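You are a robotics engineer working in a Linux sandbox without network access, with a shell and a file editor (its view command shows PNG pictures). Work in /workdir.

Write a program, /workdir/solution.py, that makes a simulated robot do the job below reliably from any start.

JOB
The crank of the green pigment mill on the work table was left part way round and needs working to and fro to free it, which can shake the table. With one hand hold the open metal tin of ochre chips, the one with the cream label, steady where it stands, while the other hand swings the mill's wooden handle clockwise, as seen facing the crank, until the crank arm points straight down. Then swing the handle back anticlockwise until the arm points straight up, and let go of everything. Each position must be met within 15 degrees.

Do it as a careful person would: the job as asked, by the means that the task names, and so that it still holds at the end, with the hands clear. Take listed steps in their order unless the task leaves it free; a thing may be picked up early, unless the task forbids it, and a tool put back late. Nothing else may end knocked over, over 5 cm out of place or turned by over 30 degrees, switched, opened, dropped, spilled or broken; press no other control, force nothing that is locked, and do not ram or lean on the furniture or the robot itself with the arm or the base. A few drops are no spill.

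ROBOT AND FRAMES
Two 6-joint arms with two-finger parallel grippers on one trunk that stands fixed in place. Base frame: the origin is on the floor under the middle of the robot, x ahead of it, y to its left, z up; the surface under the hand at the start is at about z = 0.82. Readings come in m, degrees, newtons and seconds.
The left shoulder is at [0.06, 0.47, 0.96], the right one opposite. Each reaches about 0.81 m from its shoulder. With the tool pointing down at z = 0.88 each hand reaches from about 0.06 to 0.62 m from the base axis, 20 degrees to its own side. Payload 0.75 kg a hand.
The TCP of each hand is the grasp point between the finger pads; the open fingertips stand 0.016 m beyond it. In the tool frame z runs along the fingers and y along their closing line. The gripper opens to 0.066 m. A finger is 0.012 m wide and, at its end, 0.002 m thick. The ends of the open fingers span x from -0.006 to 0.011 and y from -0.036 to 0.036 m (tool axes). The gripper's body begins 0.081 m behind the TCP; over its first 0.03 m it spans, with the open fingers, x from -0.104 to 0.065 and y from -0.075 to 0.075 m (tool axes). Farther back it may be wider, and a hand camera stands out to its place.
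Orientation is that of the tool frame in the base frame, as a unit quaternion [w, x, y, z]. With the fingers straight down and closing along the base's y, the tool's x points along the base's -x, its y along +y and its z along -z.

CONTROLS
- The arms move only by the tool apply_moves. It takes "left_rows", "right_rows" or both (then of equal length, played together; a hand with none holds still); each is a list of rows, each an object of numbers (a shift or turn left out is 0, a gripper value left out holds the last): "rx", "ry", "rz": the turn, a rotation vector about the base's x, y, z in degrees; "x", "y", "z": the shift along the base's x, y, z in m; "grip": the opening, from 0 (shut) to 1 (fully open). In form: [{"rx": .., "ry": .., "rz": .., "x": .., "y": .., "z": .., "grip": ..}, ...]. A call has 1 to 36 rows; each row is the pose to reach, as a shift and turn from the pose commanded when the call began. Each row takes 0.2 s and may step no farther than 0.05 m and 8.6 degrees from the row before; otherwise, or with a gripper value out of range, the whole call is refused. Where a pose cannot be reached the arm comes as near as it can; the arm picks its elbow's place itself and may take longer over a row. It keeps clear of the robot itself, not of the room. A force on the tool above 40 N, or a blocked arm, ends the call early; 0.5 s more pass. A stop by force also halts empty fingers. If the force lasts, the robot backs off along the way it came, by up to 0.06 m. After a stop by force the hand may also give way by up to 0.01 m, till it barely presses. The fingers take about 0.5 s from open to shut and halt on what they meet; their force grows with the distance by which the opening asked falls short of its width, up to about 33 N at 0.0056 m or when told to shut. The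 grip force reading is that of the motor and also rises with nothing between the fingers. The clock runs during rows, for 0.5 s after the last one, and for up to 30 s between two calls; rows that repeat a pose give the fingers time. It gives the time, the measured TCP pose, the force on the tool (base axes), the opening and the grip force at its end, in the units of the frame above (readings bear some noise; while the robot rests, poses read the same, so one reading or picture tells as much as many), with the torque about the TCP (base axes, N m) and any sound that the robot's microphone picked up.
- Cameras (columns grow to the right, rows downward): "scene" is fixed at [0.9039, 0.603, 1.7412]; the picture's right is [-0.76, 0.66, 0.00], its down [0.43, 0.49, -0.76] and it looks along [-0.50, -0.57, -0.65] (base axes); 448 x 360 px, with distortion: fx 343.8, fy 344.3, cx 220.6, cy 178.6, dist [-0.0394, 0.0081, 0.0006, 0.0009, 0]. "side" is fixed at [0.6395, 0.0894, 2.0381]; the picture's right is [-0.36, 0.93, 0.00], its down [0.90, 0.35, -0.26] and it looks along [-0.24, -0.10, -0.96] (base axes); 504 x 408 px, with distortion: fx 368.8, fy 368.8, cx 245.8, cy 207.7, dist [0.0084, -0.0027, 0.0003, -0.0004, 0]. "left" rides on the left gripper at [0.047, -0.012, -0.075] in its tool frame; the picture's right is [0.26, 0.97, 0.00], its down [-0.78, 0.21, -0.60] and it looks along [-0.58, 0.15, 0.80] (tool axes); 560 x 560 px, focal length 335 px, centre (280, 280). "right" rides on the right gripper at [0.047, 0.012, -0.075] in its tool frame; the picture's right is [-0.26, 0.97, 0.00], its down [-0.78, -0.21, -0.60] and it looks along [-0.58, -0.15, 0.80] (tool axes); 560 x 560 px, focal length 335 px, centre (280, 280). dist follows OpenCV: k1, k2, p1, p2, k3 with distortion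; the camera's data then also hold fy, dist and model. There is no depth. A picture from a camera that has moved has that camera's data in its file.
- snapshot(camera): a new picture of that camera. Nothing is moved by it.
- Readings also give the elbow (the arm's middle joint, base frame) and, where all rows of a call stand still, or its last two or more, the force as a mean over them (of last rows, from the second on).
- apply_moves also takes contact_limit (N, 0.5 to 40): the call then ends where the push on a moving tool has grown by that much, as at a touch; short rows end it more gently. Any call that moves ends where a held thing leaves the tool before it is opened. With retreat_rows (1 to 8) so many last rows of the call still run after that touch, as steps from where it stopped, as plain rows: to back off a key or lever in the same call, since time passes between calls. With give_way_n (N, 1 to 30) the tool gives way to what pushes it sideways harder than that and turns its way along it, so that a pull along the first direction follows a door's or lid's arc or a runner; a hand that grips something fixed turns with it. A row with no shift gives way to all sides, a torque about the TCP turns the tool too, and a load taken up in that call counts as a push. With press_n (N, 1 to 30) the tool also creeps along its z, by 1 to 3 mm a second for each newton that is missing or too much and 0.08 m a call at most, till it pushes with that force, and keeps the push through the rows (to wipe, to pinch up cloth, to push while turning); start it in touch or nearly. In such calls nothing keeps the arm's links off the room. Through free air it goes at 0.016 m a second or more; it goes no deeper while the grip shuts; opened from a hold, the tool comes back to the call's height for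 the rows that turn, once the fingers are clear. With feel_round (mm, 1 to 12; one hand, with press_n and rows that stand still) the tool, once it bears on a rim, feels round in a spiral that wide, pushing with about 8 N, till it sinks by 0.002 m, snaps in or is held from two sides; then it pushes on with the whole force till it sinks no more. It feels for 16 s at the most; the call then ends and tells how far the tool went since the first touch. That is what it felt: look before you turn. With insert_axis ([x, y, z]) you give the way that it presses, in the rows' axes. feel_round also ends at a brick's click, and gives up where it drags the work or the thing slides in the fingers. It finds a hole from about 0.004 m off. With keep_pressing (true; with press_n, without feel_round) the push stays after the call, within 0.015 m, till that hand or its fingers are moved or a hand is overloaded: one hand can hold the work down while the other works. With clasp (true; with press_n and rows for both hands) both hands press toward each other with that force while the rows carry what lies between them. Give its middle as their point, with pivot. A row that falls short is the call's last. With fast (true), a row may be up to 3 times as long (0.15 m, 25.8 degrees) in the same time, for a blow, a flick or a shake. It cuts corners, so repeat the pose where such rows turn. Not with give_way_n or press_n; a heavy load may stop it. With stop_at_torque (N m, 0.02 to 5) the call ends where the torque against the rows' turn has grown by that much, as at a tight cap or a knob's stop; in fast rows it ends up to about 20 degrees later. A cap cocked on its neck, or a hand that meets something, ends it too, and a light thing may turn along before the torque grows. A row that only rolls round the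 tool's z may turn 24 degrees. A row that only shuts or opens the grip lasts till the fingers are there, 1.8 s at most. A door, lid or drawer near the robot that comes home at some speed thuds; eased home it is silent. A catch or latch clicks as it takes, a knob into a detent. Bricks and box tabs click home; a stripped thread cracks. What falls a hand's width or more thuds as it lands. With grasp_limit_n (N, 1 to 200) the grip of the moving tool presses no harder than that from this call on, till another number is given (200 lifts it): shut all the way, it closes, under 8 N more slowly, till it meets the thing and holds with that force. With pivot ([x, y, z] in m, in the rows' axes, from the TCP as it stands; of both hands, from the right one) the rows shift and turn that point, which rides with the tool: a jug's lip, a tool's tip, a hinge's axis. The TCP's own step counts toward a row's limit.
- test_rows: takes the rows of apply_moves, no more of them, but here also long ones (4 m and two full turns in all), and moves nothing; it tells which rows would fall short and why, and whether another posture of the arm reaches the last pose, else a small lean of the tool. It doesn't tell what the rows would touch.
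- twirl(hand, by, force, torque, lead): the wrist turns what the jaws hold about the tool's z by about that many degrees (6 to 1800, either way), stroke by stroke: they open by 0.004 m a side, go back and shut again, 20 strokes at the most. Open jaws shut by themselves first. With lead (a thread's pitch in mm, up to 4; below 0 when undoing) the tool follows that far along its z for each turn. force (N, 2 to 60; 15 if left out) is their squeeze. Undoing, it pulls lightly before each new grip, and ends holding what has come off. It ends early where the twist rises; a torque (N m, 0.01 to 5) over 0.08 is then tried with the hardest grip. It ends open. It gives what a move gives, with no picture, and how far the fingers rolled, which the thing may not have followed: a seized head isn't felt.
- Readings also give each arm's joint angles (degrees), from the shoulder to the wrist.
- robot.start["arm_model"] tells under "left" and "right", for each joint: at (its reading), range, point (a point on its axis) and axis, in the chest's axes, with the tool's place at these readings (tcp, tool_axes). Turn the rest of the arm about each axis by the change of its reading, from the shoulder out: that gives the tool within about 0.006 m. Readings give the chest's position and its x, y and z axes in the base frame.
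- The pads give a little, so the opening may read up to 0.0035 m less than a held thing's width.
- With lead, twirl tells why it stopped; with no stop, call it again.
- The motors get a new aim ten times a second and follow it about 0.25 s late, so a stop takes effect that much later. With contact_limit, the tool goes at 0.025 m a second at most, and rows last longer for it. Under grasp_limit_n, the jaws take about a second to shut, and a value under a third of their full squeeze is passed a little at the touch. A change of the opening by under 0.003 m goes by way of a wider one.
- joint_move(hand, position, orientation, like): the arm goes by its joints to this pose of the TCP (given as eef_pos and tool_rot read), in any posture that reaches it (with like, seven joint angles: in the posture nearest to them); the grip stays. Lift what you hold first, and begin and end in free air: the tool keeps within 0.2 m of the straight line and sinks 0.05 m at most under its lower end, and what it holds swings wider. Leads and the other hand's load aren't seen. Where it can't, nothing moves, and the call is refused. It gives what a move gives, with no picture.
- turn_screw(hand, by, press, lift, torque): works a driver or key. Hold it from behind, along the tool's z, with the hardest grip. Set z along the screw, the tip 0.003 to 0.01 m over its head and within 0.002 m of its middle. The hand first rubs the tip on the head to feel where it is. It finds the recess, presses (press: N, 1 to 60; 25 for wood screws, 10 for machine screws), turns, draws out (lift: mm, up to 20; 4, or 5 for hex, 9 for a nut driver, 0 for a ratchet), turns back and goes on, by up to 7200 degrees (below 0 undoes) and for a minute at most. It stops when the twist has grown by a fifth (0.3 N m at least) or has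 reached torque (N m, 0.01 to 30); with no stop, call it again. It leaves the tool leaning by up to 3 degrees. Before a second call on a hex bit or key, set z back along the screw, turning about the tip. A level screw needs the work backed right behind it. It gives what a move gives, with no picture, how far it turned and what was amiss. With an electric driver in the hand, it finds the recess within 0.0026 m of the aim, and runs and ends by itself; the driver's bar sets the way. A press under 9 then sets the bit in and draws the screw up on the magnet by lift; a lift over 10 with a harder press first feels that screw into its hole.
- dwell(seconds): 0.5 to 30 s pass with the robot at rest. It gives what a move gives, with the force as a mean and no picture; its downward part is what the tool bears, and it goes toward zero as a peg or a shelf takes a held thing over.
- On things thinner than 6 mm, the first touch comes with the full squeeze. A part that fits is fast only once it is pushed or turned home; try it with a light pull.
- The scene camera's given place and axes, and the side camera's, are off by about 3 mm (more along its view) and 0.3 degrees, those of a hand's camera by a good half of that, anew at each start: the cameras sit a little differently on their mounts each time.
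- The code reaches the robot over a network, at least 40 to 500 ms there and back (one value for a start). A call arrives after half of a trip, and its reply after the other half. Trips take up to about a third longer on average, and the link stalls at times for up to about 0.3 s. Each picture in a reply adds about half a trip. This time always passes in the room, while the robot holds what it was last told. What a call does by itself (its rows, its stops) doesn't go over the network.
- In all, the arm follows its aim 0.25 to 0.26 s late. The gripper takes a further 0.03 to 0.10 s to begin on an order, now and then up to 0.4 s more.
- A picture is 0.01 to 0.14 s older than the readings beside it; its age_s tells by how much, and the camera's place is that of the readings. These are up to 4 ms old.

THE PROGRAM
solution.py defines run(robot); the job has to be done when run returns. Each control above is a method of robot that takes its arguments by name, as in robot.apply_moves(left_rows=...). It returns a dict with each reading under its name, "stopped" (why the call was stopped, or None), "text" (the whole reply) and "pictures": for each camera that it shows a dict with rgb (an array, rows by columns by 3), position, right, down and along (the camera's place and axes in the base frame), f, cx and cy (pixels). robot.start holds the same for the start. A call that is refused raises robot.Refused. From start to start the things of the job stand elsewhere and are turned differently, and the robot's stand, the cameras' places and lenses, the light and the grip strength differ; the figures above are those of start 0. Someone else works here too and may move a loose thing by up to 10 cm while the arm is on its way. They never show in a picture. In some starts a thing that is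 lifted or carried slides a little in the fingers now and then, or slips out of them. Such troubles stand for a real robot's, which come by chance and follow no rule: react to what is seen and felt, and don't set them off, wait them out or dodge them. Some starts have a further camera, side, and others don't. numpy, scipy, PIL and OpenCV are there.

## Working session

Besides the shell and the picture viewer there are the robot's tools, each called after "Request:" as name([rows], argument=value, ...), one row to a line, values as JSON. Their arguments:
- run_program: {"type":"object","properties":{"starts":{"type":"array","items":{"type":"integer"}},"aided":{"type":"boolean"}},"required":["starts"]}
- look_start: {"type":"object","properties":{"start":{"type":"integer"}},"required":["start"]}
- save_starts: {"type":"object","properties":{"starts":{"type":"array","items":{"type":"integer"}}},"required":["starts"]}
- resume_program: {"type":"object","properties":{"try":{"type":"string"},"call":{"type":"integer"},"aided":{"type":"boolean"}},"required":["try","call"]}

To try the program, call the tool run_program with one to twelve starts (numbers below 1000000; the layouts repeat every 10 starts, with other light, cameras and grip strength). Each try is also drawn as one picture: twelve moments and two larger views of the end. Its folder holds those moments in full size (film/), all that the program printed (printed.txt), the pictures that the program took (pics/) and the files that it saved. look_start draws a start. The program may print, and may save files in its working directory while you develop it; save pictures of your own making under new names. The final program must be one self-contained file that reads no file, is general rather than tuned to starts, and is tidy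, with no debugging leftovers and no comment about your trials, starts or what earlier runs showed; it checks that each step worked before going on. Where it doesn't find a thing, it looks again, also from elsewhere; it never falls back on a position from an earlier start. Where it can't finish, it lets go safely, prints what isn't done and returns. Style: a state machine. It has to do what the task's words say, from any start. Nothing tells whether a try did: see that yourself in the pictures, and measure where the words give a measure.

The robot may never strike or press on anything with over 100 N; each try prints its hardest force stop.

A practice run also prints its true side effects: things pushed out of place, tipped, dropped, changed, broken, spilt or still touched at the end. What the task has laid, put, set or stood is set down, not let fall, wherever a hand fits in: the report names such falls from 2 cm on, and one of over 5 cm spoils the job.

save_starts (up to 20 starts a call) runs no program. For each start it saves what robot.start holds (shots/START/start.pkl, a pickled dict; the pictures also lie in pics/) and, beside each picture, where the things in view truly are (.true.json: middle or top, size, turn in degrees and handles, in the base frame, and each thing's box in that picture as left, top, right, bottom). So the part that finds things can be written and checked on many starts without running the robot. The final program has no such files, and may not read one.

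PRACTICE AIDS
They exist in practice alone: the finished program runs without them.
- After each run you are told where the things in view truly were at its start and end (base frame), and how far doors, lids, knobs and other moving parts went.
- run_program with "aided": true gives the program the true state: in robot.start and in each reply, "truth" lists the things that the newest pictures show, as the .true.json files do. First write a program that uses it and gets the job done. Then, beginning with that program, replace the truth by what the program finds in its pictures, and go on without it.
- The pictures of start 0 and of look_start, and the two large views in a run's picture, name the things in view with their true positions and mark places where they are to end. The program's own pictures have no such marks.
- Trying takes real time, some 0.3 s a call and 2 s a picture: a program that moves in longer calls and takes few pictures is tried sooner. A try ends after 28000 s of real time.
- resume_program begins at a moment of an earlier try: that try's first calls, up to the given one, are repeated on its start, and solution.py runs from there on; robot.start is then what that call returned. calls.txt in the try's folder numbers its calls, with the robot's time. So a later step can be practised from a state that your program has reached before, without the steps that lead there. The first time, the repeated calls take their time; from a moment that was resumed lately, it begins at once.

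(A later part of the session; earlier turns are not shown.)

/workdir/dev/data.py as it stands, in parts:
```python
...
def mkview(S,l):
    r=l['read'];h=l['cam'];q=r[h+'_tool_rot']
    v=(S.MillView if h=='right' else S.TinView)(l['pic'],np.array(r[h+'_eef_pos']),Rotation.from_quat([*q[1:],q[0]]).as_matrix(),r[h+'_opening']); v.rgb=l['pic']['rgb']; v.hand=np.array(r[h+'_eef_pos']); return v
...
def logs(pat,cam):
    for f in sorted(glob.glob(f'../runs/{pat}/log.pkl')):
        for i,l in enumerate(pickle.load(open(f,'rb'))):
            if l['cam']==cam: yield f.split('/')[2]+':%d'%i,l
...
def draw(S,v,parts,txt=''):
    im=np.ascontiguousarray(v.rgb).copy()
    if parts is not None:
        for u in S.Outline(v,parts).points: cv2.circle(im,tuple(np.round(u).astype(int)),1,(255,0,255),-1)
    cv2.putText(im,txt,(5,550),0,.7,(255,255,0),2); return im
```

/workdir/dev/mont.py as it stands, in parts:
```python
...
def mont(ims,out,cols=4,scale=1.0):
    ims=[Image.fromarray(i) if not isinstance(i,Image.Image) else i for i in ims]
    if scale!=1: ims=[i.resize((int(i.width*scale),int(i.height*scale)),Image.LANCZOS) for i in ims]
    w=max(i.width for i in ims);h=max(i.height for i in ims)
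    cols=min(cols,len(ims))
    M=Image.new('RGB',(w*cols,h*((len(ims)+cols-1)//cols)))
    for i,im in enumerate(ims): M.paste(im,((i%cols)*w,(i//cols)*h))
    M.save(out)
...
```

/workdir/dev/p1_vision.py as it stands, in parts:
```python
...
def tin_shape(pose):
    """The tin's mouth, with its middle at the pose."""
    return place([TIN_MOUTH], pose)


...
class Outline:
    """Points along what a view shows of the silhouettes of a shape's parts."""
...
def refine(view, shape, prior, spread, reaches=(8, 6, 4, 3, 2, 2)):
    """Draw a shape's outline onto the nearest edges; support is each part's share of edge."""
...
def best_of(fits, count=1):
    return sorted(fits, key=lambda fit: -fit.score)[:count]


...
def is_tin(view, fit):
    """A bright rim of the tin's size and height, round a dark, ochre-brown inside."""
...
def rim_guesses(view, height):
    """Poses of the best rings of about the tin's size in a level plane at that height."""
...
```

```bash
cd /workdir; cat dev/p2_job.py; cat dev/p3_dev.py
```

```text
# ----------------------------------------------------------------------------- motion

class Setback(Exception):
    """A step did not work out."""


class Hand:
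    """One arm with its gripper and camera. All poses are as the readings give them."""

    MAX_ROWS = 36

    def __init__(self, robot, side, readings, view_type):
        self.robot, self.side, self.readings, self.view_type = robot, side, readings, view_type
        model = robot.start["arm_model"][side]
        shoulder, elbow, wrist = np.array(model["point"])[[1, 3, 5]]
        self.shoulder = readings["chest position"] + shoulder @ np.array(readings["chest axes"])
        self.arm_length = np.linalg.norm(elbow - shoulder) + np.linalg.norm(wrist - elbow)
        self.hand_length = np.linalg.norm(model["tcp"] - wrist)

    @property
    def position(self):
        return np.array(self.readings[f"{self.side}_eef_pos"])

    @property
    def rotation(self):
        return Rotation.from_quat(np.roll(self.readings[f"{self.side}_tool_rot"], -1)).as_matrix()

    @property
    def opening(self):
        return self.readings[f"{self.side}_opening"]

    @property
    def force(self):
        return np.array(self.readings[f"{self.side}_wrist_force"])

    def spare_reach(self, position, rotation):
        wrist = position - self.hand_length * rotation[:, 2]
        return self.arm_length - np.linalg.norm(wrist - self.shoulder)

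    def look(self):
        reply = self.robot.snapshot(camera=self.side)
        return self.view_type(reply["pictures"][self.side], self.position, self.rotation, self.opening)

    def send(self, rows):
        reply = self.robot.apply_moves(**{f"{self.side}_rows": rows})
        self.readings.update(reply)
        if reply["stopped"]:
            raise Setback(f"the {self.side} hand was stopped: {reply['stopped']}")

    def play(self, moves):
        """Go through shifts and turns, six numbers each, from the pose last commanded."""
        self.send([dict(zip(("x", "y", "z", "rx", "ry", "rz"), map(float, move))) for move in moves])

    def go(self, position, rotation=None, pace=0.03):
        """Go in a straight line, at most pace metres a row."""
        swing = np.zeros(3) if rotation is None else turn_vector(rotation @ self.rotation.T)
        shift = position - self.position
        rows = int(max(np.linalg.norm(shift) / pace, np.linalg.norm(swing) / 7)) + 1
        calls = -(-rows // self.MAX_ROWS)
        shares = np.linspace(0, 1 / calls, -(-rows // calls) + 1)[1:]
        for _ in range(calls):
            self.play(np.outer(shares, np.r_[shift, swing]))

    def grip(self, *openings):
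        self.send([{"grip": float(opening)} for opening in openings])


def hand_axes(dip):
    """The fingers point ahead, dipped below the level by that angle, and close along y."""
    return turn((90 + dip) * Y)


Grasp = namedtuple("Grasp", "slant depth")


def in_mill_frame(grasp, angle, standoff=0.0):
    """The hand's pose on the handle, or in front of it, at that crank angle.

    The handle doesn't spin on its arm, so the hand rolls with the crank. It slants
    toward the shaft's line, which keeps its body clear of what lies on the table.
    """
    position = turn(angle * X) @ [grasp.depth - standoff, 0, CRANK_RADIUS + 0.002]
    return position, turn((angle - DOWN) * X) @ hand_axes(grasp.slant)


def at_mill(mill, grasp, angle, standoff=0.0):
    """The same pose in the base frame, for a mill seen at that pose."""
    position, rotation = in_mill_frame(grasp, angle, standoff)
    axes = turn(mill[3:6])
    return mill[:3] + axes @ position, axes @ rotation


class Arc:
    """The poses that the hand must read while it truly follows the handle.

    The readings' error changes as the wrist rolls. Sightings of the mill at several
    rolls give that change, and the sighting at the handle itself anchors it.
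    """

    def __init__(self, grasp, sightings, anchor):
        self.grasp = grasp
        self.weights = np.linalg.lstsq([self.terms(angle) for angle, _ in sightings],
                                       [offset for _, offset in sightings], rcond=None)[0]
        angle, offset = anchor
        self.weights[0] += offset - self.terms(angle) @ self.weights

    @staticmethod
    def sighting(angle, mill, hand_position):
        """What a pose in the mill's frame lacks to be the reading, at that roll."""
        truly = turn(mill[3:6]).T @ (hand_position - mill[:3])
        return angle, np.r_[hand_position - truly, mill[3:6]]

    @staticmethod
    def terms(angle):
        return np.array([1, np.cos(np.radians(angle)), np.sin(np.radians(angle))])

    def pose(self, angle):
        offset = self.terms(angle) @ self.weights
        position, rotation = in_mill_frame(self.grasp, angle)
        return position + offset[:3], turn(offset[3:]) @ rotation

    def angle_at(self, position):
        return min(np.arange(UP - 30, DOWN + 30, 0.5), key=lambda a: np.linalg.norm(self.pose(a)[0] - position))


# -------------------------------------------------------------------------------- job

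UP, DOWN = 0, 180
SHORT_OF_END = 2            # the swings aim this far inside their ends, so no stop is forced
SWING_TOLERANCE = 3
FINAL_TOLERANCE = 9
GRASPS = [Grasp(27, -0.088), Grasp(23, -0.095), Grasp(17, -0.1)]
SURVEY_STANDOFF = 0.1
SURVEY_LIFT = 0.04
LINE_UP_STANDOFF = 0.068
HANDLE_OPENINGS = (0.015, 0.028)

TIN_GRIP_OPENING = 0.62
HOVER_HEIGHT = 0.045
PINCH_HEIGHT = -0.012
TIN_LOOKOUTS = [(0.28, 0.27), (0.4, 0.22), (0.4, 0.45), (0.26, 0.1), (0.26, 0.5), (0.4, 0.1), (0.35, 0.65)]

MAX_VISITS = 5


class Job:
    """The state machine. Each state is a method that returns the next state, or None."""

    def __init__(self, robot):
        self.robot = robot
        readings = dict(robot.start)
        self.left = Hand(robot, "left", readings, TinView)
        self.right = Hand(robot, "right", readings, MillView)
        self.tin = None
        self.held_tin = None
        self.mill = None
        self.grasp = GRASPS[0]
        self.sightings = []
        self.arc = None
        self.roll = None
        self.at_tin = False
        self.at_handle = False
        self.went_down = False
        self.came_up = False

    def run(self):
        after_setback = {
            self.find_mill: self.find_mill,
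            self.find_tin: self.find_tin,
            self.hover_over_tin: self.find_tin,
            self.pinch_tin: self.find_tin,
            self.survey_swing: self.find_mill,
            self.line_up_with_handle: self.survey_swing,
            self.grip_handle: self.inspect_crank,
            self.swing_down: self.inspect_crank,
            self.swing_up: self.inspect_crank,
            self.inspect_crank: self.inspect_crank,
        }
        visits = Counter()
        state = self.find_mill
        while state is not None:
            visits[state] += 1
            if visits[state] > MAX_VISITS:
                print(f"Giving up at {state.__name__}.")
                state = self.finish
            try:
                state = state()
            except (Setback, self.robot.Refused) as setback:
                print(f"{state.__name__}: {setback}")
                state = after_setback.get(state)

    # States

    def find_mill(self):
        self.leave_handle()
        ahead = self.right.position[1]
        for aside in (0, 0.07, -0.07, 0.18, -0.18):
            self.right.go(np.array([0.45, ahead + aside, TABLE_Z + 0.3]), hand_axes(45))
            view = self.right.look()
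            pivots = box(np.arange(0.66, 0.95, 0.04), ahead + aside + np.array([-0.09, 0, 0.09]),
                         [TABLE_Z + PIVOT_HEIGHT])
            fit = search_mill(view, [np.r_[pivot, roll * X] for pivot in pivots for roll in (-4, 0, 4)])
            if is_mill(view, fit) and shows_crank(fit):
                self.mill, self.sightings = fit.pose, []
                return self.survey_swing
        raise Setback("the mill is not in sight")

    def survey_swing(self):
        """Go through the swing in free air, to learn how the readings err along it."""
        self.leave_handle()
        self.grasp = self.reachable_grasp()
        self.sightings = []
        for angle in np.linspace(DOWN, UP, 5):
            for aside in (0, 0.02):
                self.stand_off(angle, aside * Y)
                if self.see_mill():
                    self.sightings.append(Arc.sighting(angle, self.mill, self.right.position))
                    break
        if len(self.sightings) < 4:
            raise Setback("lost sight of the mill")
        return self.line_up_with_handle if self.holds_tin() else self.find_tin

    def find_tin(self):
        self.leave_handle()
        self.leave_tin()
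        for x, y in TIN_LOOKOUTS:
            self.left.go(np.array([x, y, TABLE_Z + 0.34]), hand_axes(90))
            if self.see_tin(TABLE_Z + TIN_HEIGHT):
                return self.hover_over_tin
        raise Setback("the tin is not in sight")

    def hover_over_tin(self):
        self.left.go(*self.at_tin_wall(0.11))
        self.left.grip(TIN_GRIP_OPENING)
        for _ in range(6):
            if not self.see_tin():
                raise Setback("the tin is no longer where it was")
            position, rotation = self.at_tin_wall(HOVER_HEIGHT)
            if np.linalg.norm(position - self.left.position) < 0.005:
                return self.pinch_tin
            self.left.go(position, rotation, pace=0.02)
        raise Setback("the hand does not settle over the tin")

    def pinch_tin(self):
        """The tin is wider than the gripper opens, so one finger goes inside its wall."""
        self.at_tin = True
        for _ in range(5):
            self.left.go(*self.at_tin_wall(PINCH_HEIGHT), pace=0.012)
            if not self.see_tin() or np.linalg.norm(self.pinch_miss()) > 0.015:
                raise Setback("the tin's wall is not between the fingers")
            if (abs(self.pinch_miss()) < [0.003, 0.002, 0.004]).all():
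                break
        self.left.grip(0.45, 0.3, 0.2, 0.12, 0.06, 0, 0)
        if not self.holds_tin():
            raise Setback("the fingers missed the tin's wall")
        return self.line_up_with_handle

    def line_up_with_handle(self):
        if not UP - 15 < self.mill[6] < DOWN + 15:
            raise Setback("the crank stands outside the wrist's range")
        self.stand_off(self.mill[6])
        for _ in range(6):
            if not self.see_mill(with_crank=True):
                raise Setback("lost sight of the handle")
            position, rotation = at_mill(self.mill, self.grasp, self.mill[6], LINE_UP_STANDOFF)
            if np.linalg.norm(position - self.right.position) < 0.007:
                return self.grip_handle if self.holds_tin() else self.find_tin
            self.right.go(position, rotation, pace=0.02)
        raise Setback("the hand does not settle in front of the handle")

    def grip_handle(self):
        self.at_handle = True
        position, rotation = at_mill(self.mill, self.grasp, self.mill[6])
        for _ in range(4):
            self.right.go(position, rotation, pace=0.012)
            if not self.see_mill():
                raise Setback("the handle is not between the fingers")
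            position, rotation = at_mill(self.mill, self.grasp, self.mill[6])
            if np.linalg.norm(position - self.right.position) < 0.003:
                break
        self.roll = self.mill[6]
        self.arc = Arc(self.grasp, self.sightings, Arc.sighting(self.roll, self.mill, self.right.position))
        self.right.grip(0.7, 0.5, 0.35, 0, 0)
        self.check_handle_grip()
        return self.swing_up if self.went_down else self.swing_down

    def swing_down(self):
        self.swing(DOWN - SHORT_OF_END)
        self.went_down = True
        return self.swing_up if self.holds_tin() else self.find_tin

    def swing_up(self):
        self.swing(UP + SHORT_OF_END)
        return self.inspect_crank

    def inspect_crank(self):
        """Let go of the handle and see where the crank has come to rest."""
        self.leave_handle()
        for aside in (0, 0.025, -0.025):
            self.stand_off(self.mill[6], aside * Y)
            if self.see_mill(with_crank=True):
                self.came_up = self.went_down and abs(self.mill[6] - UP) < FINAL_TOLERANCE
                return self.finish if self.came_up else self.line_up_with_handle
        raise Setback("the crank is not in sight")

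    def finish(self):
        for step in (self.leave_handle, self.leave_tin, self.withdraw):
            for _ in range(3):
                try:
                    step()
                    break
                except (Setback, self.robot.Refused) as setback:
                    print(f"{step.__name__}: {setback}")
        checks = {
            "swinging the crank down": self.went_down,
            "swinging the crank back up": self.came_up,
            "letting go": not (self.at_handle or self.at_tin),
        }
        undone = [what for what, done in checks.items() if not done]
        print("Not done: " + "; ".join(undone) + "." if undone else "Done.")

    # The tin

    def see_tin(self, height=None):
        fit = search_tin(self.left.look(), self.tin[2] if height is None else height)
        if fit is not None:
            self.tin = fit.pose
        return fit is not None

    def at_tin_wall(self, height):
        """The pose astride the tin's wall, with the fingers closing across the line of reach."""
        dx, dy, _ = self.tin[:3] - self.left.shoulder
        axes = turn(self.tin[3:6]) @ turn(np.degrees(np.arctan2(dy, dx)) * Z)
        return self.tin[:3] + axes @ [0, TIN_WALL / 2 - TIN_RADIUS, height], axes @ hand_axes(90)

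    def pinch_miss(self):
        """The way from the fingers to their place on the tin's wall, in the tool's axes."""
        return (self.at_tin_wall(PINCH_HEIGHT)[0] - self.left.position) @ self.left.rotation

    def holds_tin(self):
        return (self.at_tin and self.left.opening < 0.006 and (self.see_tin() or self.see_tin())
                and (abs(self.pinch_miss()) < [0.012, 0.006, 0.012]).all())

    def leave_tin(self):
        if self.at_tin:
            self.left.grip(0.1, 0.25, TIN_GRIP_OPENING, TIN_GRIP_OPENING)
            if self.left.opening < 0.025:
                raise Setback("the left fingers did not open")
            self.left.go(self.left.position + 0.09 * Z, pace=0.015)
            self.at_tin = False

    # The crank

    def see_mill(self, with_crank=False):
        view = self.right.look()
        fit = track_mill(view, self.mill)
        seen = is_mill(view, fit) and (shows_crank(fit) or not with_crank)
        if seen:
            self.mill = fit.pose
        return seen

    def reachable_grasp(self):
        """The most slanted grasp that leaves the elbow some bend all through the swing."""
        for grasp in GRASPS:
            poses = (in_mill_frame(grasp, angle) for angle in np.linspace(UP, DOWN, 7))
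            if all(self.right.spare_reach(self.mill[:3] + position, rotation) > 0.022 for position, rotation in poses):
                return grasp
        return GRASPS[-1]

    def stand_off(self, angle, aside=0.0):
        position, rotation = at_mill(self.mill, self.grasp, angle, SURVEY_STANDOFF)
        self.right.go(position + SURVEY_LIFT * Z + aside, rotation)

    def check_handle_grip(self):
        if not HANDLE_OPENINGS[0] < self.right.opening < HANDLE_OPENINGS[1]:
            raise Setback("the fingers do not hold the handle")

    def swing(self, goal):
        """Follow the arc in short stretches, each from where the crank has got to."""
        for _ in range(16):
            angle = self.mill[6] = self.arc.angle_at(self.right.position)
            self.check_handle_grip()
            left_over = goal - angle
            if abs(left_over) <= SWING_TOLERANCE:
                return
            stretch = np.clip(left_over if abs(left_over) < 15 else 0.7 * left_over, -30, 30)
            shares = np.linspace(0, 1, int(max(abs(stretch), abs(angle + stretch - self.roll)) / 5) + 2)[1:]
            start, start_rotation = self.arc.pose(angle)[0], self.arc.pose(self.roll)[1]
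            moves = []
            for share in shares:
                position = self.arc.pose(angle + share * stretch)[0]
                rotation = self.arc.pose(self.roll + share * (angle + stretch - self.roll))[1]
                moves.append(np.r_[position - start, turn_vector(rotation @ start_rotation.T)])
            self.roll = angle + stretch
            self.right.play(moves)
        raise Setback("the crank does not follow")

    def leave_handle(self):
        if self.at_handle:
            self.right.grip(1, 1)
            if self.right.opening < 0.045:
                raise Setback("the right fingers did not open")
            self.right.go(self.right.position - turn(self.mill[3:6]) @ (LINE_UP_STANDOFF * X), pace=0.015)
            self.at_handle = False

    def withdraw(self):
        self.right.go(self.right.position - 0.06 * X + 0.03 * Z)
        self.left.go(np.r_[self.left.position[:2], TABLE_Z + 0.26])


def run(robot):
    Job(robot).run()


# ---- development logging
import pickle as _pk
_LOG=[]; _TXT=[]
def _say(*a): _TXT.append(' '.join(str(x) for x in a))
_send=Hand.send
def _s(self,rows):
    try: _send(self,rows)
    finally:
        L=self.readings;h=self.side
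        _say('  ',h[0],'t',L['time_s'],'p',L[h+'_eef_pos'],'F',L[h+'_wrist_force'],'M',L[h+'_moment'],'op',L[h+'_opening'],L[h+'_gripper_force'],'q',np.round(L[h+'_joint angles']).astype(int),[v for k,v in L.items() if 'sound' in k or 'heard' in k] or '')
Hand.send=_s
def _look(self):
    reply=self.robot.snapshot(camera=self.side)
    rd={k:v for k,v in {**self.readings,**reply}.items() if k not in('pictures','arm_model')}
    _LOG.append(dict(tag='',cam=self.side,pic=reply['pictures'][self.side],read=rd))
    for t in reply.get('truth',[]):
        if t['name']=='ochre tin' and self.side=='left': _say('     true tin',t['centre'],t['yaw'],t['tilt'],t['foot_top_z'])
        if t['name']=='mill crank' and self.side=='right': _say('     true crank',t['now'])
    return self.view_type(reply["pictures"][self.side], self.position, self.rotation, self.opening)
Hand.look=_look
_ism=is_mill
def is_mill(view,fit):
    ok=_ism(view,fit); line='     mill #%d %s %.2f %s %s %s'%(len(_LOG)-1,ok,fit.score,fit.support.round(1),(fit.pose[:3]*1000).round(),fit.pose[3:].round(1))
    if _TXT[-1]!=line: _say(line)
    return ok
_st=search_tin
def search_tin(view,h):
    fit=_st(view,h); _say('     tin #%d'%(len(_LOG)-1),*([None] if fit is None else ['%.2f'%fit.score,(fit.pose[:3]*1000).round(1),fit.pose[3:5].round(1)])); return fit
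_aa=Arc.angle_at
def _a(self,p):
    a=_aa(self,p); _say('     angle',a,'off',((p-self.pose(a)[0])*1000).round(1),[t['now'] for t in _JOB.right.readings.get('truth',[]) if t['name']=='mill crank'] or ''); return a
Arc.angle_at=_a
def _wrap(name):
    f=getattr(Job,name)
    def g(self): _say('STATE',name,*([self.grasp] if name=='grip_handle' else [])); return f(self)
    g.__name__=name; setattr(Job,name,g)
for _n in 'find_mill survey_swing find_tin hover_over_tin pinch_tin line_up_with_handle grip_handle swing_down swing_up inspect_crank finish'.split(): _wrap(_n)
def run(robot):
    global _JOB
    try:
        _JOB=Job(robot); _JOB.run()
    finally:
        _pk.dump(_LOG,open('log.pkl','wb')); open('trace.txt','w').write('\n'.join(_TXT)+'\n')
```

```bash
cd /workdir; cut -c1-230 runs/008_start9/trace.txt; ls runs/008_start9
```

```text
STATE find_mill
   r t 2.1 p [0.449, -0.2033, 1.1167] F [5.9, 8.9, 6.2] M [-0.07, 0.21, -0.15] op 0.066 0.1 q [ 47   1   0  89 -36  62  56] 
     true crank 45.0
     mill #0 True 0.82 [0.9 0.8 0.8 0.9 0.8 0.9 0.8] [ 841. -210. 1019.] [-3.8 -3.   0.6 45.4]
STATE survey_swing
   r t 7.0 p [0.646, -0.223, 0.9662] F [-15.2, -7.9, 2.1] M [0.0, -0.04, -0.21] op 0.066 0.1 q [  32   32    0   88 -101   30  111] 
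     true crank 45.0
     mill #1 True 0.82 [0.9 0.8 0.8 0.9 0.8 0.9 0.8] [ 829. -178. 1006.] [-3.7 -2.5  3.2 44.9]
   r t 10.7 p [0.6438, -0.2512, 0.9865] F [-12.0, -9.0, 2.9] M [0.26, 0.2, 0.21] op 0.066 0.1 q [  34   33    0   86 -100   47   68] 
     true crank 45.0
     mill #2 True 0.80 [0.8 0.8 0.8 0.9 0.7 0.8 0.8] [ 829. -177. 1009.] [-3.6 -2.8  3.2 44.9]
   r t 14.1 p [0.6408, -0.2636, 1.0445] F [1.8, 0.8, 2.9] M [0.2, 0.32, 0.23] op 0.066 0.0 q [  35   33    0   86 -113   60   33] 
     true crank 45.0
     mill #3 True 0.79 [0.6 0.8 0.8 0.9 0.8 0.9 0. ] [ 829. -175. 1010.] [-3.5 -3.   3.4 45.1]
   r t 17.4 p [0.6362, -0.2384, 1.0946] F [8.3, 6.5, 0.5] M [0.1, 0.33, 0.16] op 0.066 0.1 q [  34   33    0   87 -132   66    1] 
     true crank 45.0
     mill #4 True 0.78 [0.9 0.8 0.7 0.9 0.7 0.8 0.8] [ 828. -172. 1010.] [-3.3 -3.2  3.7 45.2]
   r t 20.6 p [0.6305, -0.1819, 1.1137] F [2.1, 1.7, -3.7] M [0.21, -0.23, -0.19] op 0.066 0.0 q [  34   33    0   87 -151   62  -32] 
     true crank 45.0
     mill #5 True 0.77 [0.8 0.8 0.7 0.9 0.7 0.8 0.8] [ 827. -171. 1009.] [-3.  -3.2  3.9 45.1]
STATE find_tin
   l t 23.9 p [0.2777, 0.2744, 1.1598] F [-7.7, 8.5, -9.5] M [0.39, 0.29, 0.03] op 0.066 0.0 q [ 42 -10   0  81   0 109  42] 
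     true tin [0.368, 0.271, 0.862] -91.0 0 [0.82, 0.905]
     tin #6 0.82 [378.9 266.7 896.4] [ 0.2 -0.1]
STATE hover_over_tin
   l t 26.7 p [0.36, 0.2338, 1.011] F [1.1, -0.9, 6.5] M [0.27, 0.25, -0.01] op 0.066 0.1 q [38  4  0 94  0 81  6] 
   l t 28.0 p [0.3603, 0.2337, 1.0089] F [-3.3, 1.1, 2.5] M [-0.13, -0.07, 0.0] op 0.0409 0.1 q [38  5  0 94  0 81  5] 
     true tin [0.368, 0.271, 0.862] -91.0 0 [0.82, 0.905]
     tin #7 0.83 [373.2 271.1 900.6] [ 0.3 -1. ]
   l t 30.6 p [0.3537, 0.2405, 0.9463] F [0.6, 0.2, 6.1] M [0.17, 0.34, 0.02] op 0.0409 0.0 q [ 39   6   0 105  -1  68   7] 
     true tin [0.368, 0.271, 0.862] -91.0 0 [0.82, 0.905]
     tin #8 0.82 [370.7 270.4 901.4] [ 0.5 -1.3]
STATE pinch_tin
   l t 33.2 p [0.3531, 0.2408, 0.8882] F [1.4, -1.7, 5.4] M [0.25, 0.35, 0.08] op 0.0409 0.0 q [ 39  11   0 111  -1  58   7] 
     true tin [0.368, 0.271, 0.862] -91.0 0 [0.82, 0.905]
     tin #9 0.77 [369.  269.8 902.1] [ 0.5 -1.4]
   l t 37.7 p [0.3515, 0.2417, 0.8846] F [-0.2, -0.7, 4.7] M [0.2, 0.34, 0.0] op 0.0026 33.7 q [ 39  11   0 111  -1  58   7] 
     true tin [0.365, 0.274, 0.863] -83.0 2 [0.82, 0.907]
     tin #10 None
     true tin [0.365, 0.274, 0.864] -83.0 2 [0.82, 0.907]
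     tin #11 0.57 [364.5 270.8 903.9] [0.1 0. ]
STATE line_up_with_handle
   r t 41.5 p [0.6321, -0.2391, 1.0975] F [-9.0, -7.4, -2.4] M [-0.1, 0.17, 0.26] op 0.066 0.0 q [  35   33    0   86 -130   67   -1] 
     true crank 45.0
     mill #12 True 0.79 [0.8 0.8 0.7 0.9 0.7 0.8 0.7] [ 828. -173. 1011.] [-3.3 -3.3  3.5 45.3]
   r t 44.1 p [0.6615, -0.2373, 1.0719] F [-18.3, -10.1, 2.3] M [0.09, -0.19, -0.33] op 0.066 0.1 q [  33   41    0   79 -132   67    3] 
     true crank 45.0
     mill #13 True 0.78 [0.8 0.7 0.7 0.9 0.7 0.8 0.7] [ 827. -172. 1008.] [-3.3 -3.2  3.7 45.1]
   r t 46.2 p [0.6652, -0.2362, 1.0616] F [-10.9, -5.2, 3.0] M [0.09, -0.2, -0.33] op 0.066 0.0 q [  33   42    0   79 -133   67    4] 
     true crank 45.0
     mill #14 True 0.79 [0.8 0.7 0.7 0.9 0.8 0.8 0.7] [ 826. -171. 1008.] [-3.4 -3.1  3.8 45.2]
     true tin [0.365, 0.274, 0.864] -83.0 2 [0.819, 0.908]
     tin #15 0.56 [364.6 270.7 904. ] [ 0.2 -0. ]
STATE grip_handle Grasp(slant=23, depth=-0.095)
   r t 50.4 p [0.7323, -0.23, 1.0589] F [-25.6, -13.4, 3.0] M [-0.09, -0.27, -0.18] op 0.066 0.0 q [  30   54    0   54 -131   56   -4] 
     true crank 45.0
     mill #16 True 0.78 [0.8 0.7 0.7 0.9 0.7 0.8 0.7] [ 827. -178. 1004.] [-3.7 -3.   2.8 45. ]
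   r t 52.8 p [0.7338, -0.2346, 1.0589] F [-17.3, -10.4, 3.0] M [-0.15, 0.22, 0.3] op 0.066 0.1 q [  29   54    0   54 -131   56   -5] 
     true crank 45.0
     mill #17 True 0.77 [0.8 0.7 0.7 0.9 0.8 0.8 0.6] [ 827. -178. 1004.] [-3.7 -3.   2.8 45. ]
   r t 55.9 p [0.7341, -0.2365, 1.0581] F [-10.9, -4.6, 4.3] M [0.18, 0.5, 0.03] op 0.0221 32.5 q [  29   54    0   54 -130   56   -6] 
STATE swing_down
     angle 46.0 off [ 2.1  0.3 -0.4] [46.1]
   r t 58.2 p [0.7366, -0.2592, 1.0238] F [-22.3, -12.4, 2.7] M [-0.24, -0.5, -0.09] op 0.0221 32.2 q [  30   55    0   53 -115   56   13] 
     angle 76.0 off [ 1.   0.4 -0.3] [76.0]
   r t 60.5 p [0.7384, -0.2624, 0.9829] F [-17.8, -10.3, 1.6] M [-0.27, -0.34, -0.29] op 0.0221 32.7 q [  30   55    0   53 -101   52   31] 
     angle 106.0 off [ 0.  -0.2 -0.1] [105.8]
   r t 62.8 p [0.7388, -0.2453, 0.9463] F [-17.6, -10.8, 2.3] M [-0.34, -0.23, -0.3] op 0.0221 33.4 q [ 30  55   0  52 -88  44  49] 
     angle 135.5 off [-0.8 -0.8 -0.4] [134.9]
   r t 64.9 p [0.7385, -0.2126, 0.9223] F [-6.2, -2.1, 3.0] M [-0.19, 0.04, -0.09] op 0.0221 33.2 q [ 30  55   0  52 -78  35  68] 
     angle 164.5 off [-0.4 -0.8 -2. ] [164.1]
   r t 66.3 p [0.7379, -0.1958, 0.9177] F [-8.7, -5.3, 3.3] M [-0.17, -0.12, -0.27] op 0.0221 33.0 q [ 30  55   0  52 -74  30  77] 
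     angle 176.5 off [-0.3 -0.1 -2.7] [176.7]
     true tin [0.365, 0.274, 0.864] -83.0 2 [0.819, 0.908]
     tin #18 None
     true tin [0.365, 0.274, 0.864] -83.0 2 [0.819, 0.908]
     tin #19 0.58 [365.1 270.8 903.6] [ 0.2 -0.1]
STATE swing_up
     angle 176.5 off [-0.3 -0.1 -2.7] [176.7]
   r t 70.5 p [0.7389, -0.2308, 0.9323] F [-8.7, -3.9, 2.4] M [0.52, 0.14, 0.22] op 0.0221 33.0 q [ 30  56   0  51 -82  41  57] 
     angle 149.5 off [-0.6 -0.7 -1.5] [149.3]
   r t 72.8 p [0.7385, -0.2535, 0.9571] F [11.1, 6.7, -0.9] M [0.4, 0.1, 0.29] op 0.0218 32.8 q [ 30  56   0  52 -94  48  41] 
     angle 125.5 off [-0.9 -0.9 -0.8] [125.3]
   r t 75.2 p [0.7378, -0.2632, 0.9811] F [19.3, 12.3, 0.0] M [0.37, 0.19, 0.23] op 0.0211 33.2 q [  30   56    0   53 -105   53   26] 
     angle 107.0 off [-0.6 -1.2 -0.5] [107.2]
   r t 77.6 p [0.7377, -0.2648, 1.0063] F [-3.9, 4.0, -5.0] M [0.35, 0.35, 0.17] op 0.0208 33.1 q [  29   55    0   54 -112   55   12] 
     angle 89.0 off [ 0.8 -1.4 -0.2] [89.2]
   r t 80.0 p [0.7372, -0.2545, 1.0436] F [-12.7, -2.5, -5.2] M [0.1, -0.07, -0.36] op 0.0205 32.8 q [  29   54    0   54 -120   55   -2] 
     angle 62.5 off [ 3.2 -2.9  2.6] [61.9]
   r t 82.4 p [0.7349, -0.2189, 1.0773] F [1.6, 4.1, -10.4] M [0.21, -0.09, -0.28] op 0.0195 33.1 q [  30   53    0   54 -134   52  -18] 
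     angle 29.0 off [ 5.  -1.9  5.9] [27.5]
   r t 84.3 p [0.7329, -0.1869, 1.0855] F [11.6, 11.0, -10.1] M [0.35, -0.02, -0.53] op 0.0195 33.3 q [  30   53    0   54 -144   48  -31] 
     angle 6.5 off [ 5.3 -0.1  6.9] [5.5]
   r t 85.6 p [0.7325, -0.1821, 1.0858] F [27.8, 17.8, -9.0] M [0.48, -0.26, -0.36] op 0.0191 32.7 q [  29   52    0   55 -149   46  -34] 
     angle 3.5 off [5.2 0.6 7.1] [2.8]
STATE inspect_crank
   r t 87.3 p [0.7328, -0.1843, 1.0908] F [12.2, 5.9, -6.2] M [-0.08, 0.07, 0.12] op 0.066 0.3 q [  29   52    0   55 -150   46  -35] 
   r t 89.1 p [0.6681, -0.1914, 1.0954] F [21.8, 11.8, -5.3] M [-0.07, 0.36, 0.12] op 0.066 0.1 q [  32   39    0   79 -151   58  -31] 
   r t 90.4 p [0.6269, -0.1855, 1.1183] F [18.4, 12.4, -5.1] M [-0.17, 0.27, 0.26] op 0.066 0.2 q [  35   33    0   86 -148   64  -31] 
     true crank 2.8
     mill #20 True 0.77 [0.8 0.7 0.6 0.9 0.7 0.8 0.8] [ 827. -171. 1010.] [-3.  -3.3  3.8  3. ]
STATE finish
   l t 93.8 p [0.3519, 0.2413, 0.8843] F [3.1, -1.6, 3.8] M [0.28, 0.32, 0.0] op 0.0413 0.1 q [ 39  11   0 111  -1  57   7] 
   l t 95.8 p [0.3507, 0.2415, 0.9615] F [0.5, 0.3, -8.9] M [-0.2, -0.33, -0.01] op 0.0413 0.0 q [ 39   6   0 102  -1  74   7] 
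   r t 97.3 p [0.5674, -0.185, 1.1533] F [15.0, 12.1, -2.8] M [-0.16, 0.22, 0.29] op 0.066 0.1 q [  40   22    0   98 -144   67  -35] 
   l t 98.9 p [0.3537, 0.2392, 1.0758] F [0.7, -0.6, -7.7] M [-0.23, -0.31, 0.03] op 0.0413 0.1 q [39  4  0 82 -1 96  6] 
calls.txt
film
film.png
log.pkl
pics
printed.txt
solution.py
trace.txt
```

View /workdir/runs/008_start9/film.png

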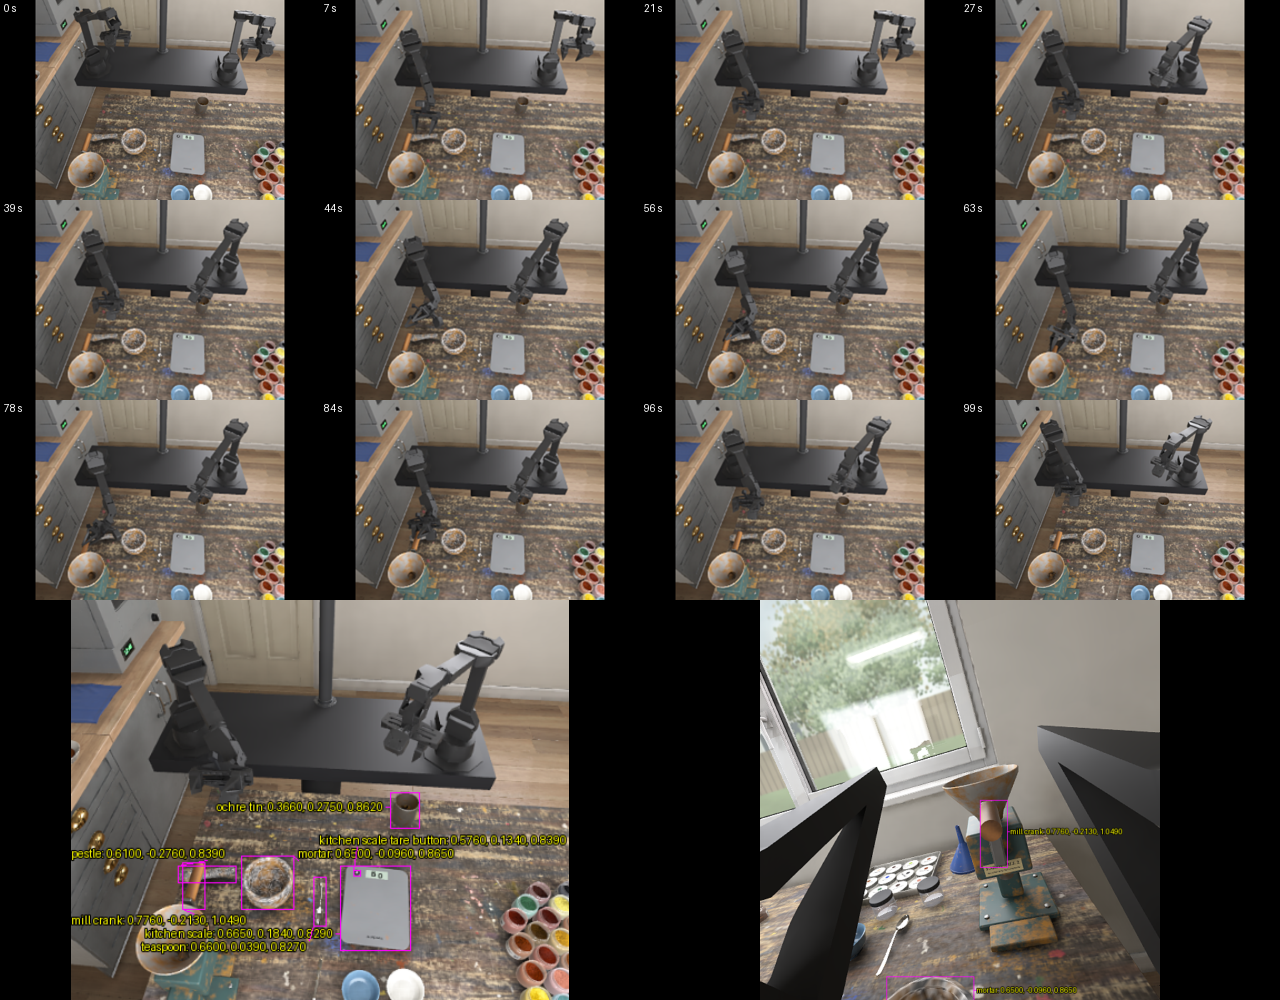

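```bash
cd /workdir; cut -c1-200 runs/008_start4/trace.txt | grep -n -A3 -B1 -i "tin" | head -80; cat dev/data.py dev/mont.py
```

```text
20-     mill #5 True 0.74 [0.8 0.8 0.7 0.9 0.7 0.8 0.8] [ 791. -370. 1001.] [-1.4 -2.  -1.7 45.3]
21:STATE find_tin
22-   l t 20.1 p [0.2776, 0.274, 1.1584] F [-8.2, 8.8, -10.5] M [0.25, 0.4, -0.07] op 0.066 0.0 q [ 42 -10   0  82   0 108  42] 
23:     true tin [0.285, 0.183, 0.862] 98.0 0 [0.82, 0.905]
24:     tin #6 0.82 [293.2 190.3 897.2] [0.6 0.5]
25:STATE hover_over_tin
26-   l t 22.9 p [0.2696, 0.1648, 1.0119] F [1.7, -1.4, 7.6] M [0.37, 0.19, 0.02] op 0.066 0.0 q [55  3  0 96  0 82  6] 
27-   l t 23.9 p [0.2692, 0.1639, 1.0107] F [0.9, 0.0, 4.6] M [0.09, 0.06, 0.03] op 0.041 0.0 q [56  3  0 96  0 81  5] 
28:     true tin [0.285, 0.183, 0.862] 98.0 0 [0.82, 0.905]
29:     tin #7 0.78 [287.6 190.  903. ] [1.7 0. ]
30-   l t 26.0 p [0.261, 0.1668, 0.9482] F [2.8, -1.7, 8.2] M [0.29, 0.27, -0.02] op 0.041 0.1 q [ 57   6   0 105  -1  71   6] 
31:     true tin [0.285, 0.183, 0.862] 98.0 0 [0.82, 0.905]
32:     tin #8 0.75 [287.4 189.2 903.8] [ 1.2 -1.6]
33:STATE pinch_tin
34-   l t 28.1 p [0.2602, 0.1662, 0.8912] F [2.1, -3.2, 6.8] M [0.34, 0.24, 0.02] op 0.041 0.0 q [ 58   9   0 112  -2  59   8] 
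35:     true tin [0.285, 0.183, 0.862] 98.0 0 [0.82, 0.905]
36:     tin #9 0.81 [286.6 188.1 904.4] [ 0.8 -0.3]
37-   l t 35.6 p [0.2591, 0.1674, 0.8886] F [0.8, -2.3, 5.9] M [0.33, 0.2, -0.02] op 0.0028 32.5 q [ 58  10   0 112  -2  59   8] 
38:     true tin [0.283, 0.185, 0.863] 102.0 1 [0.82, 0.907]
39:     tin #10 0.65 [281.9 188.6 907.9] [ 0.  -0.4]
40-STATE line_up_with_handle
41-   r t 38.1 p [0.5991, -0.4222, 1.0862] F [-7.7, -1.9, -4.9] M [-0.15, -0.36, -0.12] op 0.066 0.1 q [  18   21    0  111 -140   73   16] 
42-     true crank 45.0
--
49-     mill #13 True 0.75 [0.7 0.7 0.6 0.9 0.8 0.8 0.7] [ 791. -369.  997.] [-2.  -1.1 -1.9 45.2]
50:     true tin [0.283, 0.185, 0.863] 102.0 2 [0.82, 0.907]
51:     tin #14 0.66 [281.8 188.5 907.9] [-0.1 -0.6]
52-STATE grip_handle Grasp(slant=27, depth=-0.088)
53-   r t 45.3 p [0.6988, -0.42, 1.053] F [-19.7, -4.0, 2.9] M [-0.08, -0.36, -0.16] op 0.066 0.0 q [  14   39    0   86 -143   65   16] 
54-     true crank 45.0
--
74-     angle 175.0 off [-4.6 -0.9 -9. ] [174.3]
75:     true tin [0.283, 0.185, 0.863] 102.0 1 [0.82, 0.907]
76:     tin #16 0.66 [281.7 188.4 907.8] [ 0.  -0.5]
77-STATE swing_up
78-     angle 175.0 off [-4.6 -0.9 -9. ] [174.3]
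79-   r t 63.5 p [0.7006, -0.4184, 0.9277] F [-14.5, -12.7, -0.2] M [0.38, 0.07, 0.13] op 0.02 33.2 q [ 14  37   0  84 -93  32  68] 
import pickle,glob,json,numpy as np,cv2
from scipy.spatial.transform import Rotation
from mont import mont
def mkview(S,l):
    r=l['read'];h=l['cam'];q=r[h+'_tool_rot']
    v=(S.MillView if h=='right' else S.TinView)(l['pic'],np.array(r[h+'_eef_pos']),Rotation.from_quat([*q[1:],q[0]]).as_matrix(),r[h+'_opening']); v.rgb=l['pic']['rgb']; v.hand=np.array(r[h+'_eef_pos']); return v
def shots(cam):
    for f in sorted(glob.glob('../shots/*/start.pkl')):
        d=pickle.load(open(f,'rb')); d['truth']=json.load(open(f.replace('start.pkl',f'pics/000_{cam}.true.json')))['things']
        yield f.split('/')[2],dict(cam=cam,pic=d['pictures'][cam],read=d,tag='start')
def logs(pat,cam):
    for f in sorted(glob.glob(f'../runs/{pat}/log.pkl')):
        for i,l in enumerate(pickle.load(open(f,'rb'))):
            if l['cam']==cam: yield f.split('/')[2]+':%d'%i,l
def truth(l,n): return [t for t in l['read']['truth'] if t['name']==n][0]
def draw(S,v,parts,txt=''):
    im=np.ascontiguousarray(v.rgb).copy()
    if parts is not None:
        for u in S.Outline(v,parts).points: cv2.circle(im,tuple(np.round(u).astype(int)),1,(255,0,255),-1)
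    cv2.putText(im,txt,(5,550),0,.7,(255,255,0),2); return im
import sys,glob
from PIL import Image
def mont(ims,out,cols=4,scale=1.0):
    ims=[Image.fromarray(i) if not isinstance(i,Image.Image) else i for i in ims]
    if scale!=1: ims=[i.resize((int(i.width*scale),int(i.height*scale)),Image.LANCZOS) for i in ims]
    w=max(i.width for i in ims);h=max(i.height for i in ims)
    cols=min(cols,len(ims))
    M=Image.new('RGB',(w*cols,h*((len(ims)+cols-1)//cols)))
    for i,im in enumerate(ims): M.paste(im,((i%cols)*w,(i//cols)*h))
    M.save(out)
if __name__=='__main__':
    mont([Image.open(f) for f in sys.argv[4:]],sys.argv[1],int(sys.argv[2]),float(sys.argv[3]))
```

```bash
cd /workdir/dev; export OMP_NUM_THREADS=1; cat > t7.py <<'E'
import sys,numpy as np,cv2
import p1_vision as S
from data import *
ims=[]
for n,l in logs('008*','left'):
    if n.split(':')[1] not in('8','9','10'): continue
    v=mkview(S,l)
    fits=S.best_of((S.refine(v,S.tin_shape,g,S.TIN_SPREAD,S.TIN_REACHES) for g in S.rim_guesses(v,0.903)),3)
    f=fits[0]; print(n,[(round(f.score,2),S.is_tin(v,f)) for f in fits],len(S.Outline(v,S.tin_shape(f.pose))))
    im=draw(S,v,S.tin_shape(f.pose),n+' %.2f'%f.score)
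    cs,_=cv2.findContours(v.fingers,cv2.RETR_LIST,cv2.CHAIN_APPROX_SIMPLE); cv2.drawContours(im,cs,-1,(0,255,0),1)
    ims.append(im)
mont(ims,'../pics/a.png',3,0.9)
E
python t7.py
```

```text
008_start4:8 [(np.float64(0.75), np.True_), (np.float64(0.75), np.True_), (np.float64(0.74), np.True_)] 73
008_start4:9 [(np.float64(0.8), np.True_), (np.float64(0.8), np.True_), (np.float64(0.8), np.True_)] 60
008_start4:10 [(np.float64(0.65), np.True_), (np.float64(0.65), np.True_), (np.float64(0.64), np.True_)] 31
008_start9:8 [(np.float64(0.82), np.True_), (np.float64(0.82), np.True_), (np.float64(0.82), np.True_)] 73
008_start9:9 [(np.float64(0.78), np.True_), (np.float64(0.78), np.True_), (np.float64(0.77), np.True_)] 56
008_start9:10 [(np.float64(0.56), np.True_), (np.float64(0.47), False), (np.float64(0.4), False)] 29
```

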